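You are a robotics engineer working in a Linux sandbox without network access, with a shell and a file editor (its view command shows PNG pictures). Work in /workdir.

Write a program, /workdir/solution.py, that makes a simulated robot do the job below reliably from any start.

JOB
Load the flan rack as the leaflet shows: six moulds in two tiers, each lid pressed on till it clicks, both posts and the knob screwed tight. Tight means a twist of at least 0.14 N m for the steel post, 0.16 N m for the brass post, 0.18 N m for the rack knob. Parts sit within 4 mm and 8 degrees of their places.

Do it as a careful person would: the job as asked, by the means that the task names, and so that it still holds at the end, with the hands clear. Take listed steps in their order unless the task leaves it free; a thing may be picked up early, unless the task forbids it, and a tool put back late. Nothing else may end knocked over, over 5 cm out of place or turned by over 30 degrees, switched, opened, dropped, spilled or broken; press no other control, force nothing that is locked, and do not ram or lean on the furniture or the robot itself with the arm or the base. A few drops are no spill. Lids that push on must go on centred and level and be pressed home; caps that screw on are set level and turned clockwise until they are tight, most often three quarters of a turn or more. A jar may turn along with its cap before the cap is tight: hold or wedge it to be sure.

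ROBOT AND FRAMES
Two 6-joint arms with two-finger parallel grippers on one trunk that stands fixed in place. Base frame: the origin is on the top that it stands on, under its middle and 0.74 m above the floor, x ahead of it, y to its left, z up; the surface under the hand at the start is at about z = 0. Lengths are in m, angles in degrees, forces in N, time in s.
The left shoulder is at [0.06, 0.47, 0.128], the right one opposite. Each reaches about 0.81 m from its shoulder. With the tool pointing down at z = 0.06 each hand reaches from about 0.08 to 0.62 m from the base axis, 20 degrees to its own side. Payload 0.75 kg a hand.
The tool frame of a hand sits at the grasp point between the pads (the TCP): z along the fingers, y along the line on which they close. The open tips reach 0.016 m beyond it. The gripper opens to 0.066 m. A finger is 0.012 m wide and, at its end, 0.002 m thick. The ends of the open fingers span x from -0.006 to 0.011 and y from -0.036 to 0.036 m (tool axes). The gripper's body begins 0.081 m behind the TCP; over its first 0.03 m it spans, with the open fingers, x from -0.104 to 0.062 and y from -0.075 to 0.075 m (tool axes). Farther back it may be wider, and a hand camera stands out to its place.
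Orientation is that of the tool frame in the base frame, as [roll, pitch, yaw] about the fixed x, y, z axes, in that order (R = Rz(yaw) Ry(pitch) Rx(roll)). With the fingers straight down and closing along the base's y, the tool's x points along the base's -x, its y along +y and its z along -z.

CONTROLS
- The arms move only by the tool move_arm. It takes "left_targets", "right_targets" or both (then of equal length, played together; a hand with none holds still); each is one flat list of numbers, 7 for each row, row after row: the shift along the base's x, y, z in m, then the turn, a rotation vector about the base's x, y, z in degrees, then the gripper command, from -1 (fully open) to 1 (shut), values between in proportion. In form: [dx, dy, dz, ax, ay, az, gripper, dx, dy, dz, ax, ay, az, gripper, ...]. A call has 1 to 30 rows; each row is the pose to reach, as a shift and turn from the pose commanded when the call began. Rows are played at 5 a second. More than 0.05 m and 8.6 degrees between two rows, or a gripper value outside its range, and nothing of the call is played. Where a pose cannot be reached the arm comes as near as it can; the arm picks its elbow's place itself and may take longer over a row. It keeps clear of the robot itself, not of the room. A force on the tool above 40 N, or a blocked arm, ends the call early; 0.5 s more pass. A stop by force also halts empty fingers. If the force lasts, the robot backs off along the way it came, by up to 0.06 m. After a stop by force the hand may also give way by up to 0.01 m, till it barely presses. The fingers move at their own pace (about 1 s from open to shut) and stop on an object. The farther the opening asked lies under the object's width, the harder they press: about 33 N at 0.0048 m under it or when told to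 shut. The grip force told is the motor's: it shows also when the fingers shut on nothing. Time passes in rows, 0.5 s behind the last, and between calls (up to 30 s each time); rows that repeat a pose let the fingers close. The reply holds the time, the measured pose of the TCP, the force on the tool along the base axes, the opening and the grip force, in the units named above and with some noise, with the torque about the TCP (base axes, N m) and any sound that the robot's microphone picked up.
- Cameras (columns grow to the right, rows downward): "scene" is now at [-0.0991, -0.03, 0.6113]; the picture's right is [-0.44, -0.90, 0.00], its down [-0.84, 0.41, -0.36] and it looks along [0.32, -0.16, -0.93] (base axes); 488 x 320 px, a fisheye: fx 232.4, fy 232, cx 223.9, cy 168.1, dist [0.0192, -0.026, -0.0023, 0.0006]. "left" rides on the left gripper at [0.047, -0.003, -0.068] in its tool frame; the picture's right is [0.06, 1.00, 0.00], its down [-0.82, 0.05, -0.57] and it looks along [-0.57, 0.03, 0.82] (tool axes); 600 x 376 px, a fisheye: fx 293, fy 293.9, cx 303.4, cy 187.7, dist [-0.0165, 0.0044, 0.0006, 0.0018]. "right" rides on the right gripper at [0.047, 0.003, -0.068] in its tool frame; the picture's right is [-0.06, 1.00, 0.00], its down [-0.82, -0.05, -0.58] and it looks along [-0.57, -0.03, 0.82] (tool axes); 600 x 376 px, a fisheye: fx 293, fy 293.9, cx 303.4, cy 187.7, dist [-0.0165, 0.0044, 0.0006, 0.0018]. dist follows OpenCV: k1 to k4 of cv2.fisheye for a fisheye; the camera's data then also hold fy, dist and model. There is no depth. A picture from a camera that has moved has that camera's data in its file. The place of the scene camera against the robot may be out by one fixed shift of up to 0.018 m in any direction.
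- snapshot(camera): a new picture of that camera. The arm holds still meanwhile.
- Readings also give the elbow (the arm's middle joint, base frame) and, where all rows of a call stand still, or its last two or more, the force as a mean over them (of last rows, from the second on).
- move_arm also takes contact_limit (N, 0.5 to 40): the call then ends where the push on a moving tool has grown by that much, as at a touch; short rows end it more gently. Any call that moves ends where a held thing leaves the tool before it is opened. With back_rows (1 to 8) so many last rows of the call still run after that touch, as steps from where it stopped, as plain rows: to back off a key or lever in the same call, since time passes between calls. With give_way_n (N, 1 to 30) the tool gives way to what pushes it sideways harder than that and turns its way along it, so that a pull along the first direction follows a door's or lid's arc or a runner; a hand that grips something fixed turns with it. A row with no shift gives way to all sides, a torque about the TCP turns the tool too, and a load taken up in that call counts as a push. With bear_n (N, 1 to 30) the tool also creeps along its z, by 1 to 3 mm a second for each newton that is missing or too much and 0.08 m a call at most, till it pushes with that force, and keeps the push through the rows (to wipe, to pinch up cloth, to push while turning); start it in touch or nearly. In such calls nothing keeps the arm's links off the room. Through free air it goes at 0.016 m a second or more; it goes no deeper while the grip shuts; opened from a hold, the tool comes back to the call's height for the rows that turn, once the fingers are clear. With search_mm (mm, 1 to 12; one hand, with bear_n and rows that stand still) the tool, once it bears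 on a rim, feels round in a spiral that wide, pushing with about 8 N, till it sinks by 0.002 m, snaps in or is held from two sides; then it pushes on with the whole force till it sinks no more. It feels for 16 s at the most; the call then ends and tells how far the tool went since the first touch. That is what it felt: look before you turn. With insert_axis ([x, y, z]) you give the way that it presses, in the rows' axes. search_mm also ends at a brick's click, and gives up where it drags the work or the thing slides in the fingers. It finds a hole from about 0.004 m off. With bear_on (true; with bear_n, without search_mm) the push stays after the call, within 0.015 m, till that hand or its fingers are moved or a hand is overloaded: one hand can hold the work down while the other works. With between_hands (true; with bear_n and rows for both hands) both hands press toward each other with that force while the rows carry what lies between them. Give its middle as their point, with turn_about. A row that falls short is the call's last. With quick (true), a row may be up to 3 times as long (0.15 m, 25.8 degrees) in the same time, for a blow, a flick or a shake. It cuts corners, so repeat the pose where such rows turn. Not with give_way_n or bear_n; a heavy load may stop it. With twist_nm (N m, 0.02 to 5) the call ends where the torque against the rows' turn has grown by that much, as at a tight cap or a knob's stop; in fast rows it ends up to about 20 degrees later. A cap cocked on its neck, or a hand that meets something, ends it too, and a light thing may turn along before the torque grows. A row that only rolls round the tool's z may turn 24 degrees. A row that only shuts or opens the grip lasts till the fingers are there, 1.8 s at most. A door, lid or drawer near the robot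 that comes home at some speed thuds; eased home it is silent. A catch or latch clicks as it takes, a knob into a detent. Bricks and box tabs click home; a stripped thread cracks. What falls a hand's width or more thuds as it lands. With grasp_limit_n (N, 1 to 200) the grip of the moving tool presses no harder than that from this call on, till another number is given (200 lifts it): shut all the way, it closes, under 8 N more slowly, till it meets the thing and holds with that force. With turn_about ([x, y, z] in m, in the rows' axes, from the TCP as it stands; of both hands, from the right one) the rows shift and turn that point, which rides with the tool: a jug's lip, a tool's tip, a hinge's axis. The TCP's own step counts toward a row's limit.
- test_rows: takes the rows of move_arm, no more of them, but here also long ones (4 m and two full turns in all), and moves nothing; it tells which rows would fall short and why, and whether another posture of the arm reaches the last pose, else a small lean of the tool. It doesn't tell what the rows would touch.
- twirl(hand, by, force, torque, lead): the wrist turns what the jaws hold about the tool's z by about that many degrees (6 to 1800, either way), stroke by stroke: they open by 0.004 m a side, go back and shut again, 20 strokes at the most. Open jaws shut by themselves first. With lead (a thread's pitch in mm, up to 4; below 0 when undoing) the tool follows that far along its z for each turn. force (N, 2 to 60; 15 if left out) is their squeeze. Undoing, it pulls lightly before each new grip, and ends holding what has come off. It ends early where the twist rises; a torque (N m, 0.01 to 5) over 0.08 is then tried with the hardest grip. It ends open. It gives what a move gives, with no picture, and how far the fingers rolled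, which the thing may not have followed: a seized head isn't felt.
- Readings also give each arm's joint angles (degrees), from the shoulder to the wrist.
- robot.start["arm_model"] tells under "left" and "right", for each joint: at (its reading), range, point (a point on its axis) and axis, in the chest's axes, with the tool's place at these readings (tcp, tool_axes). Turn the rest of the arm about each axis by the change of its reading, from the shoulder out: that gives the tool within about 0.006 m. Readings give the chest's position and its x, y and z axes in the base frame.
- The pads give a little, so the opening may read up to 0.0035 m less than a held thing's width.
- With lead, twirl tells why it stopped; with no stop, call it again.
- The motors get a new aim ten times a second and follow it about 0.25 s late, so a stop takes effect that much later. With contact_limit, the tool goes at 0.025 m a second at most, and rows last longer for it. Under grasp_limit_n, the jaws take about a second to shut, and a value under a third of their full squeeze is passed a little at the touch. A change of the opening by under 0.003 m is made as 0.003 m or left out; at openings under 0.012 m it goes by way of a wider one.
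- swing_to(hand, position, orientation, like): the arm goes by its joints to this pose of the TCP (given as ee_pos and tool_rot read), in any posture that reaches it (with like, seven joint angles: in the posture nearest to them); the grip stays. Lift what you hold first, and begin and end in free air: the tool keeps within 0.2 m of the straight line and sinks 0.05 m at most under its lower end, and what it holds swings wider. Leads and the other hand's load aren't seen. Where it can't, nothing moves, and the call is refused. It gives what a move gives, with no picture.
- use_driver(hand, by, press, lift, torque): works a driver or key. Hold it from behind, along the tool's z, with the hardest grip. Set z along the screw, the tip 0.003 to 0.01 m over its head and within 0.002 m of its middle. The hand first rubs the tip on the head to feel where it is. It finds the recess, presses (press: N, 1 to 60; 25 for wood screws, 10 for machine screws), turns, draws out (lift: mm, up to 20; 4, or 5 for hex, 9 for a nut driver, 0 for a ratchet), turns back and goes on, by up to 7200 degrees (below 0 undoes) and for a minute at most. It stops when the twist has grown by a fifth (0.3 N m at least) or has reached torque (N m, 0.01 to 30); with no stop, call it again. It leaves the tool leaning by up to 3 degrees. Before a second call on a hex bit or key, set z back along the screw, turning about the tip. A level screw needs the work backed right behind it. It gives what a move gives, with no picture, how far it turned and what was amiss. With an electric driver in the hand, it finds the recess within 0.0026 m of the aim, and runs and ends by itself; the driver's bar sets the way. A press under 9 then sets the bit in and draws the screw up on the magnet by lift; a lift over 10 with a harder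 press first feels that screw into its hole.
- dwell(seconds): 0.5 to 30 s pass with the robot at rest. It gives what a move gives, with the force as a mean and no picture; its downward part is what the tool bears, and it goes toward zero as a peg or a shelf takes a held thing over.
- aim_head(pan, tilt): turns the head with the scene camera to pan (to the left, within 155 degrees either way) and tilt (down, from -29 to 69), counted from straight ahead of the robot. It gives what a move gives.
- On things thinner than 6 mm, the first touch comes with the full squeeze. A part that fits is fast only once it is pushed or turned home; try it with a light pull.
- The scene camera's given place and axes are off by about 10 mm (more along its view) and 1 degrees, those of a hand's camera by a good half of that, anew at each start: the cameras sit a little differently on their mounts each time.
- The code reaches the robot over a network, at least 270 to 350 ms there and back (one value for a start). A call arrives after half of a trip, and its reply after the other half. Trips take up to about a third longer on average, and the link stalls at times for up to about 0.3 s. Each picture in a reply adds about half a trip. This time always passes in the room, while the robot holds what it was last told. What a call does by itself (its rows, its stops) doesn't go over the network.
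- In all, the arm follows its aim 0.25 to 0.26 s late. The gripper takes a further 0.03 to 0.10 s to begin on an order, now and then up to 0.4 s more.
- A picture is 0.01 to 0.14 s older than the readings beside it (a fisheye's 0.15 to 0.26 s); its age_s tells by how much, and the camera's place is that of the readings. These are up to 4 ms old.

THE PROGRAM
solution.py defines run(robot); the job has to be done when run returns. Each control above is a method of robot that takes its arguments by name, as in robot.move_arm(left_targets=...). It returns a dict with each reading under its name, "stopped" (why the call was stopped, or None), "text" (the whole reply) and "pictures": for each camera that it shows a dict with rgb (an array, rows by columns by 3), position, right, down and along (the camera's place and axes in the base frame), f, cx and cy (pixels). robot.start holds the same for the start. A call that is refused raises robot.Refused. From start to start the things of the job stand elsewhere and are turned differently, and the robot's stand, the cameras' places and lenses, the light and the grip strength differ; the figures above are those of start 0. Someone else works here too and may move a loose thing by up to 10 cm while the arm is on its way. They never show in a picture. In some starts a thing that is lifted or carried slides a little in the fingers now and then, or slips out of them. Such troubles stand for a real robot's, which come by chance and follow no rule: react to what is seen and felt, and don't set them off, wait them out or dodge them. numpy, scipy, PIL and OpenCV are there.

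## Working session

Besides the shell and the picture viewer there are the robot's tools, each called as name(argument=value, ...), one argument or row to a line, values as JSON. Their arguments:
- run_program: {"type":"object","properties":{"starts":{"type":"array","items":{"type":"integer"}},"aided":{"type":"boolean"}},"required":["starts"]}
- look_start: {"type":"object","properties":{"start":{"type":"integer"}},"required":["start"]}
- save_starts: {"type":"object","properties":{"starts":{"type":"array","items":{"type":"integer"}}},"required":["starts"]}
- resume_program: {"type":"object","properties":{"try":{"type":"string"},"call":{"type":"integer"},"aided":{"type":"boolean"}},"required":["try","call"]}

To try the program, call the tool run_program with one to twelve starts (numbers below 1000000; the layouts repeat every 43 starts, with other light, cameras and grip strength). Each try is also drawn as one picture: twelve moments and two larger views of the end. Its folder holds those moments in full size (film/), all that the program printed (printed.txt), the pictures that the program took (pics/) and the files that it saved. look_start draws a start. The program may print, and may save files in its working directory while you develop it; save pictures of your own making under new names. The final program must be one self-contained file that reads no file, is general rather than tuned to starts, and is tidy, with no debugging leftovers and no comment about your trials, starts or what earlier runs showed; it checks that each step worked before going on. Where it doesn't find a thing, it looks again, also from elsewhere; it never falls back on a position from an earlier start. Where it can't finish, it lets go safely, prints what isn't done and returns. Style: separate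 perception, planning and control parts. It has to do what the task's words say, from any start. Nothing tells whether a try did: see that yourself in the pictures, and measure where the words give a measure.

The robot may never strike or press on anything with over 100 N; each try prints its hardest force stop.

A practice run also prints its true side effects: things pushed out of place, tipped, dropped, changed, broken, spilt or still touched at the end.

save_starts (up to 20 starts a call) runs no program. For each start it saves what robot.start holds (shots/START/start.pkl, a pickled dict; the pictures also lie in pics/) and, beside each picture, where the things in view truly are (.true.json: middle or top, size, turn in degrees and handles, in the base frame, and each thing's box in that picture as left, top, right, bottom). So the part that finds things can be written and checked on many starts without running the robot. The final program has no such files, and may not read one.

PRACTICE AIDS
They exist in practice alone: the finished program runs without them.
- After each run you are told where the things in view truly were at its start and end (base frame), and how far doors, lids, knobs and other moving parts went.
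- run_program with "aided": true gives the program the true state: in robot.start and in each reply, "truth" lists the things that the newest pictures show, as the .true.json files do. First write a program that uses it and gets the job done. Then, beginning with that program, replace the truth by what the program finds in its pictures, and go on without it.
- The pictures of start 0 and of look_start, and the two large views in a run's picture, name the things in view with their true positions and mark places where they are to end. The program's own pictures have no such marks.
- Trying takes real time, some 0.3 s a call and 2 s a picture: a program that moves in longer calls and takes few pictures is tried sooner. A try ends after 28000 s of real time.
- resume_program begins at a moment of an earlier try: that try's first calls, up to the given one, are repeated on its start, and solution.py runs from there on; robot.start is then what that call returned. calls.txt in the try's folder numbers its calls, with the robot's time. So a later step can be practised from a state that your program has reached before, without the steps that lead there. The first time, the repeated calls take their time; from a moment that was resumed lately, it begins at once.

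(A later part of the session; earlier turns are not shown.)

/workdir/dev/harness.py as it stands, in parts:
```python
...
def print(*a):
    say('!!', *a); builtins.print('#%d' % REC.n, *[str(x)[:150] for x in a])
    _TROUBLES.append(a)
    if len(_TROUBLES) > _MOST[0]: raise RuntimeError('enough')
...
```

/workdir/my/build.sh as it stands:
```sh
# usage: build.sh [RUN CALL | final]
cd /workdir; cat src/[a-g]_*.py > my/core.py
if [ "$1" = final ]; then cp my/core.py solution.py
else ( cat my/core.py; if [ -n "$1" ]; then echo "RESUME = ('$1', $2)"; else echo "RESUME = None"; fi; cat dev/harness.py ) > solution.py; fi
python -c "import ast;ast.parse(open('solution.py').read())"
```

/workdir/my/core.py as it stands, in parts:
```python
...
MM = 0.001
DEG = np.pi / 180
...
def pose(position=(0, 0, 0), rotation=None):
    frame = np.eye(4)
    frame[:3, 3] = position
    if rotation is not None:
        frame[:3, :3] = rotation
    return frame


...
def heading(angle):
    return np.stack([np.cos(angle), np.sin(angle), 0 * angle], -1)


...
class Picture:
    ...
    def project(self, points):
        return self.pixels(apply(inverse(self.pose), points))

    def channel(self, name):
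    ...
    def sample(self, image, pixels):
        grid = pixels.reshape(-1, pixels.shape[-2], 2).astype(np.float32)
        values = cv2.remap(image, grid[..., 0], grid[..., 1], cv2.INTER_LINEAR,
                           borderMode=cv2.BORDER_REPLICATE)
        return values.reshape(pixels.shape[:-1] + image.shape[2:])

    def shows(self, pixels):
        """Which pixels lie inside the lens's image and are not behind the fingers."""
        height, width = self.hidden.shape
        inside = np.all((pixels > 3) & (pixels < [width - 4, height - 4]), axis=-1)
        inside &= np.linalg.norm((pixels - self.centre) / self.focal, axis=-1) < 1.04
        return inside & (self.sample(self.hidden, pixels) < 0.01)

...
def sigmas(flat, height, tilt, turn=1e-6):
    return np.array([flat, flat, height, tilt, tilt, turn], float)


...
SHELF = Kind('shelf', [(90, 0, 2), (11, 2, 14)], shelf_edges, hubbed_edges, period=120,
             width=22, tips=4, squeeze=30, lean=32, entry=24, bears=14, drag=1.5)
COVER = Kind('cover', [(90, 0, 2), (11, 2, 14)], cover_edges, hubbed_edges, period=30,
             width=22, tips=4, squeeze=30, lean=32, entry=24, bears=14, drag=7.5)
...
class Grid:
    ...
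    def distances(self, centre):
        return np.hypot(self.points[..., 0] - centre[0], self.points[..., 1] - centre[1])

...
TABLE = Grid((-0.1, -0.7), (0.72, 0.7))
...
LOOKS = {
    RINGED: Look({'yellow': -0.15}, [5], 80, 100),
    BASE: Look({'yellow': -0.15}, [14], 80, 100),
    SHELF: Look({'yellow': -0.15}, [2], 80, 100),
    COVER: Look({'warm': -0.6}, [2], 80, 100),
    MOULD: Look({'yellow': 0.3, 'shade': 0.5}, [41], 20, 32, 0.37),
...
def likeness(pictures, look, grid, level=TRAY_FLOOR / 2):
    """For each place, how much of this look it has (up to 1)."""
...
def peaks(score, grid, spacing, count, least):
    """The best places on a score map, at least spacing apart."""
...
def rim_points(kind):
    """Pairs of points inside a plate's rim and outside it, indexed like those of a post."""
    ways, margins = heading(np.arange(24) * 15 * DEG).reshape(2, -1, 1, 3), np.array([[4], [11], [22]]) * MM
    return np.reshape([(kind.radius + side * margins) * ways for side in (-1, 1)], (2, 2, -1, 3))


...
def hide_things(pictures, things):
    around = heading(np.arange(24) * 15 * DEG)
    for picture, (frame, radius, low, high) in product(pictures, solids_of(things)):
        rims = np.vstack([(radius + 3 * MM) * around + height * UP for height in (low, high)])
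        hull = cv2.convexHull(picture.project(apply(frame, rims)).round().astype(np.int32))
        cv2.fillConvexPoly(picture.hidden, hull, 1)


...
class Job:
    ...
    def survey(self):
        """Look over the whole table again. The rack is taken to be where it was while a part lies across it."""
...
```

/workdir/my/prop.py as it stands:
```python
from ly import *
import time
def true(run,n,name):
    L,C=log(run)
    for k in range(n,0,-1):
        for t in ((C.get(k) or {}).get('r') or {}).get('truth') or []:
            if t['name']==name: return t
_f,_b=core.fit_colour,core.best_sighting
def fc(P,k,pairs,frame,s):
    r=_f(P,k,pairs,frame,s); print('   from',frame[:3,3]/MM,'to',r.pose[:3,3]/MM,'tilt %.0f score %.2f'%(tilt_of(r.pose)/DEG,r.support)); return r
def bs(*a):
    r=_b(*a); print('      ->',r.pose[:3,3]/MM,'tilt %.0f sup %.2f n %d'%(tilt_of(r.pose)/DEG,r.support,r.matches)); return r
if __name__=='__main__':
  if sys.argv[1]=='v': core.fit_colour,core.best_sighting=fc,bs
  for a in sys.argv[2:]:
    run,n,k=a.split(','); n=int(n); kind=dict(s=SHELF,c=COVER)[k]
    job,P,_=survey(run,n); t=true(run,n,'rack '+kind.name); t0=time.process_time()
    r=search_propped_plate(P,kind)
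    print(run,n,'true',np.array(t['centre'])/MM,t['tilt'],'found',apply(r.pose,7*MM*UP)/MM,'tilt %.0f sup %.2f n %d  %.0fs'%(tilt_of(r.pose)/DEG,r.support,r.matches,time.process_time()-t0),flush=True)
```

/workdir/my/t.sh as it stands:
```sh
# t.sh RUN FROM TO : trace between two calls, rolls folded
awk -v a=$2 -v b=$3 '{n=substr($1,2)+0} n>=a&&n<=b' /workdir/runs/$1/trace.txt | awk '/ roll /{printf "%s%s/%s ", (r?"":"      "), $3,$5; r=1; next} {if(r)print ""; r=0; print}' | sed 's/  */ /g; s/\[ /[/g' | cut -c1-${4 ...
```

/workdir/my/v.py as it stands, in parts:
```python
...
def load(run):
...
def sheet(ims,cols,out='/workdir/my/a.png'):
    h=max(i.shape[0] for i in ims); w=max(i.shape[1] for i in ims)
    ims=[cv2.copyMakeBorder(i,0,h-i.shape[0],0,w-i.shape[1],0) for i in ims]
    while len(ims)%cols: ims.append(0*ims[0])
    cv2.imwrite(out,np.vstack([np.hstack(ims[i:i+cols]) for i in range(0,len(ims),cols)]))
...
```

run_program(
  starts=[131,134,138,147],
  aided=true,
)

```text
start 131: the program ran to its end; ended at 3105 s after 1705 calls; force stops 0; side effects: none; picture: runs/037_start131/film.png
truly, at the start (base frame, m): flan rack base middle [0.293, -0.055, 0.013], turned 89.0 degrees; flan mould middle [0.097, 0.264, 0.021], turned 36.0 degrees; flan mould middle [0.24, 0.281, 0.027], turned -19.0 degrees; flan mould middle [0.233, 0.16, 0.027], turned -90.0 degrees; flan mould middle [0.298, 0.083, 0.027], turned 108.0 degrees; flan mould middle [0.384, 0.1, 0.027], turned -90.0 degrees; flan mould middle [0.468, 0.1, 0.027], turned -90.0 degrees; rack shelf middle [0.406, 0.282, 0.013], turned -90.0 degrees; rack cover middle [0.406, -0.422, 0.013], turned -90.0 degrees; mould lid middle [0.264, -0.469, 0.017], turned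 174.0 degrees; mould lid middle [0.233, -0.39, 0.017], turned -90.0 degrees; mould lid middle [0.156, -0.209, 0.011], turned 178.0 degrees; mould lid middle [0.298, -0.24, 0.017], turned -90.0 degrees; mould lid middle [0.384, -0.24, 0.017], turned -90.0 degrees; mould lid middle [0.468, -0.24, 0.017], turned -90.0 degrees; steel post middle [0.312, 0.168, 0.052], turned -90.0 degrees
truly, at the end (base frame, m): flan rack base middle [0.293, -0.055, 0.013], turned 89.0 degrees; flan mould middle [0.349, -0.056, 0.106], turned -30.0 degrees; flan mould middle [0.263, -0.103, 0.035], turned -39.0 degrees; flan mould middle [0.266, -0.007, 0.106], turned -72.0 degrees; flan mould middle [0.349, -0.057, 0.035], turned 108.0 degrees; flan mould middle [0.265, -0.007, 0.035], turned -113.0 degrees; flan mould middle [0.265, -0.103, 0.106], turned 178.0 degrees; rack shelf middle [0.293, -0.055, 0.089], turned -151.0 degrees; rack cover middle [0.293, -0.055, 0.16], turned -5.0 degrees; mould lid middle [0.265, -0.007, 0.062], turned -108.0 degrees; mould lid middle [0.263, -0.103, 0.062], turned -43.0 degrees; mould lid middle [0.349, -0.057, 0.062], turned 156.0 degrees; mould lid middle [0.349, -0.056, 0.132], turned -92.0 degrees; mould lid middle [0.266, -0.007, 0.132], turned -50.0 degrees; mould lid middle [0.265, -0.103, 0.132], turned -33.0 degrees; rack knob middle [0.293, -0.055, 0.181], turned -67.0 degrees
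#158 Trouble: the mould does not find its way in.
#319 Trouble: the mould does not find its way in.
#748 Trouble: test drop.
#804 Trouble: test drop.
#862 Trouble: test drop.
#910 Trouble: the shelf is not where it was seen.
#1354 Trouble: test drop.
#1412 Trouble: test drop.
#1705 The rack is loaded.

start 134: the program ran to its end; ended at 2092 s after 947 calls; force stops 0; side effects: none; picture: runs/037_start134/film.png
truly, at the start (base frame, m): flan rack base middle [0.273, -0.067, 0.013], turned -92.0 degrees; flan mould middle [0.233, 0.34, 0.027], turned -90.0 degrees; flan mould middle [0.233, 0.25, 0.027], turned -90.0 degrees; flan mould middle [0.165, 0.136, 0.021], turned -113.0 degrees; flan mould middle [0.298, 0.1, 0.027], turned -90.0 degrees; flan mould middle [0.385, 0.13, 0.027], turned -22.0 degrees; flan mould middle [0.468, 0.1, 0.027], turned -90.0 degrees; rack shelf middle [0.378, 0.287, 0.013], turned -88.0 degrees; rack cover middle [0.406, -0.422, 0.013], turned -90.0 degrees; mould lid middle [0.233, -0.48, 0.017], turned -90.0 degrees; mould lid middle [0.233, -0.39, 0.017], turned -90.0 degrees; mould lid middle [0.123, -0.343, 0.011], turned -64.0 degrees; mould lid middle [0.298, -0.24, 0.017], turned -90.0 degrees; mould lid middle [0.384, -0.24, 0.017], turned -90.0 degrees; mould lid middle [0.468, -0.24, 0.017], turned -90.0 degrees; steel post middle [0.312, 0.168, 0.052], turned -90.0 degrees
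truly, at the end (base frame, m): flan rack base middle [0.273, -0.068, 0.013], turned -92.0 degrees; flan mould middle [0.233, 0.34, 0.027], turned -90.0 degrees; flan mould middle [0.303, -0.021, 0.035], turned -102.0 degrees; flan mould middle [0.298, -0.117, 0.035], turned -145.0 degrees; flan mould middle [0.217, -0.066, 0.035], turned -103.0 degrees; flan mould middle [0.384, 0.13, 0.027], turned -22.0 degrees; flan mould middle [0.468, 0.1, 0.027], turned -90.0 degrees; rack shelf middle [0.271, 0.084, 0.04], turned -93.0 degrees; rack cover middle [0.406, -0.422, 0.013], turned -90.0 degrees; mould lid middle [0.233, -0.48, 0.017], turned -90.0 degrees; mould lid middle [0.303, -0.021, 0.062], turned -51.0 degrees; mould lid middle [0.123, -0.343, 0.011], turned -64.0 degrees; mould lid middle [0.217, -0.066, 0.062], turned -62.0 degrees; mould lid middle [0.298, -0.117, 0.062], turned -82.0 degrees; mould lid middle [0.468, -0.24, 0.017], turned -90.0 degrees; steel post middle [0.273, -0.068, 0.06], turned -83.0 degrees
#471 Trouble: test drop.
#514 Trouble: no shelf is in view.
#556 Trouble: no shelf is in view.
#598 Trouble: no shelf is in view.
#644 Trouble: the shelf is not where it was seen.
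#686 Trouble: no shelf is in view.
#732 Trouble: the shelf is not where it was seen.
#774 Trouble: no shelf is in view.
#816 Trouble: no shelf is in view.
#862 Trouble: the shelf is not where it was seen.
#904 Trouble: neither hand can bring the shelf to its place.
#946 Trouble: no shelf is in view.
#947 Not done: put on a shelf, put on a brass post, put on a mould, put on a mould, put on a mould, put on a lid, put on a lid, put on a lid, put on a cove

start 138: the program ran to its end; ended at 2165 s after 1014 calls; force stops 0; side effects: none; picture: runs/037_start138/film.png
truly, at the start (base frame, m): flan rack base middle [0.227, -0.129, 0.013], turned -97.0 degrees; flan mould middle [0.234, 0.195, 0.027], turned -178.0 degrees; flan mould middle [0.14, 0.2, 0.021], turned 123.0 degrees; flan mould middle [0.233, 0.11, 0.027], turned -90.0 degrees; flan mould middle [0.298, 0.05, 0.027], turned -90.0 degrees; flan mould middle [0.384, 0.05, 0.027], turned -90.0 degrees; flan mould middle [0.46, 0.085, 0.027], turned 1.0 degrees; rack shelf middle [0.406, 0.232, 0.013], turned -90.0 degrees; rack cover middle [0.406, -0.472, 0.013], turned -90.0 degrees; mould lid middle [0.233, -0.53, 0.017], turned -90.0 degrees; mould lid middle [0.233, -0.44, 0.017], turned -90.0 degrees; mould lid middle [0.054, -0.31, 0.011], turned -65.0 degrees; mould lid middle [0.298, -0.29, 0.017], turned -90.0 degrees; mould lid middle [0.384, -0.29, 0.017], turned -90.0 degrees; mould lid middle [0.468, -0.29, 0.017], turned -90.0 degrees; steel post middle [0.312, 0.118, 0.052], turned -90.0 degrees
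truly, at the end (base frame, m): flan rack base middle [0.227, -0.129, 0.013], turned -97.0 degrees; flan mould middle [0.172, -0.122, 0.035], turned 165.0 degrees; flan mould middle [0.14, 0.2, 0.021], turned 123.0 degrees; flan mould middle [0.249, -0.18, 0.035], turned -107.0 degrees; flan mould middle [0.261, -0.084, 0.035], turned -77.0 degrees; flan mould middle [0.384, 0.052, 0.027], turned -91.0 degrees; flan mould middle [0.46, 0.085, 0.027], turned 1.0 degrees; rack shelf middle [0.264, 0.025, 0.04], turned -80.0 degrees; rack cover middle [0.406, -0.472, 0.013], turned -90.0 degrees; mould lid middle [0.233, -0.53, 0.017], turned -90.0 degrees; mould lid middle [0.261, -0.084, 0.062], turned -35.0 degrees; mould lid middle [0.054, -0.31, 0.011], turned -65.0 degrees; mould lid middle [0.172, -0.122, 0.062], turned -57.0 degrees; mould lid middle [0.249, -0.18, 0.062], turned -76.0 degrees; mould lid middle [0.468, -0.29, 0.017], turned -90.0 degrees; steel post middle [0.227, -0.129, 0.06], turned -81.0 degrees
#521 Trouble: test drop.
#576 Trouble: test drop.
#633 Trouble: test drop.
#677 Trouble: no shelf is in view.
#719 Trouble: no shelf is in view.
#761 Trouble: no shelf is in view.
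#803 Trouble: no shelf is in view.
#845 Trouble: no shelf is in view.
#887 Trouble: no shelf is in view.
#929 Trouble: no shelf is in view.
#971 Trouble: no shelf is in view.
#1013 Trouble: no shelf is in view.
#1014 Not done: put on a shelf, put on a brass post, put on a mould, put on a mould, put on a mould, put on a lid, put on a lid, put on a lid, put on a cove

start 147: the program ran to its end; ended at 2035 s after 943 calls; force stops 0; side effects: none; picture: runs/037_start147/film.png
truly, at the start (base frame, m): flan rack base middle [0.269, -0.071, 0.013], turned -88.0 degrees; flan mould middle [0.233, 0.34, 0.027], turned -90.0 degrees; flan mould middle [0.119, 0.256, 0.021], turned 109.0 degrees; flan mould middle [0.251, 0.213, 0.027], turned -1.0 degrees; flan mould middle [0.254, 0.09, 0.027], turned 5.0 degrees; flan mould middle [0.38, 0.133, 0.027], turned -20.0 degrees; flan mould middle [0.468, 0.1, 0.027], turned -90.0 degrees; rack shelf middle [0.406, 0.282, 0.013], turned -90.0 degrees; rack cover middle [0.406, -0.422, 0.013], turned -90.0 degrees; mould lid middle [0.233, -0.48, 0.017], turned -90.0 degrees; mould lid middle [0.259, -0.393, 0.017], turned -30.0 degrees; mould lid middle [0.071, -0.237, 0.011], turned -30.0 degrees; mould lid middle [0.298, -0.24, 0.017], turned -90.0 degrees; mould lid middle [0.384, -0.24, 0.017], turned -90.0 degrees; mould lid middle [0.468, -0.24, 0.017], turned -90.0 degrees; steel post middle [0.312, 0.168, 0.052], turned -90.0 degrees
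truly, at the end (base frame, m): flan rack base middle [0.269, -0.072, 0.013], turned -88.0 degrees; flan mould middle [0.295, -0.023, 0.035], turned -120.0 degrees; flan mould middle [0.119, 0.256, 0.021], turned 109.0 degrees; flan mould middle [0.251, 0.213, 0.027], turned -1.0 degrees; flan mould middle [0.297, -0.12, 0.035], turned -14.0 degrees; flan mould middle [0.213, -0.074, 0.035], turned -48.0 degrees; flan mould middle [0.468, 0.1, 0.027], turned -90.0 degrees; rack shelf middle [0.326, 0.079, 0.04], turned -87.0 degrees; rack cover middle [0.406, -0.422, 0.013], turned -90.0 degrees; mould lid middle [0.233, -0.48, 0.017], turned -90.0 degrees; mould lid middle [0.297, -0.12, 0.062], turned 11.0 degrees; mould lid middle [0.295, -0.023, 0.062], turned -58.0 degrees; mould lid middle [0.298, -0.24, 0.017], turned -90.0 degrees; mould lid middle [0.213, -0.074, 0.062], turned -49.0 degrees; mould lid middle [0.468, -0.24, 0.017], turned -90.0 degrees; steel post middle [0.269, -0.072, 0.06], turned 168.0 degrees
#471 Trouble: test drop.
#514 Trouble: no shelf is in view.
#556 Trouble: no shelf is in view.
#602 Trouble: the shelf is not where it was seen.
#644 Trouble: no shelf is in view.
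#686 Trouble: no shelf is in view.
#732 Trouble: the shelf is not where it was seen.
#774 Trouble: no shelf is in view.
#816 Trouble: no shelf is in view.
#858 Trouble: no shelf is in view.
#900 Trouble: no shelf is in view.
#942 Trouble: no shelf is in view.
#943 Not done: put on a shelf, put on a brass post, put on a mould, put on a mould, put on a mould, put on a lid, put on a lid, put on a lid, put on a cove
```

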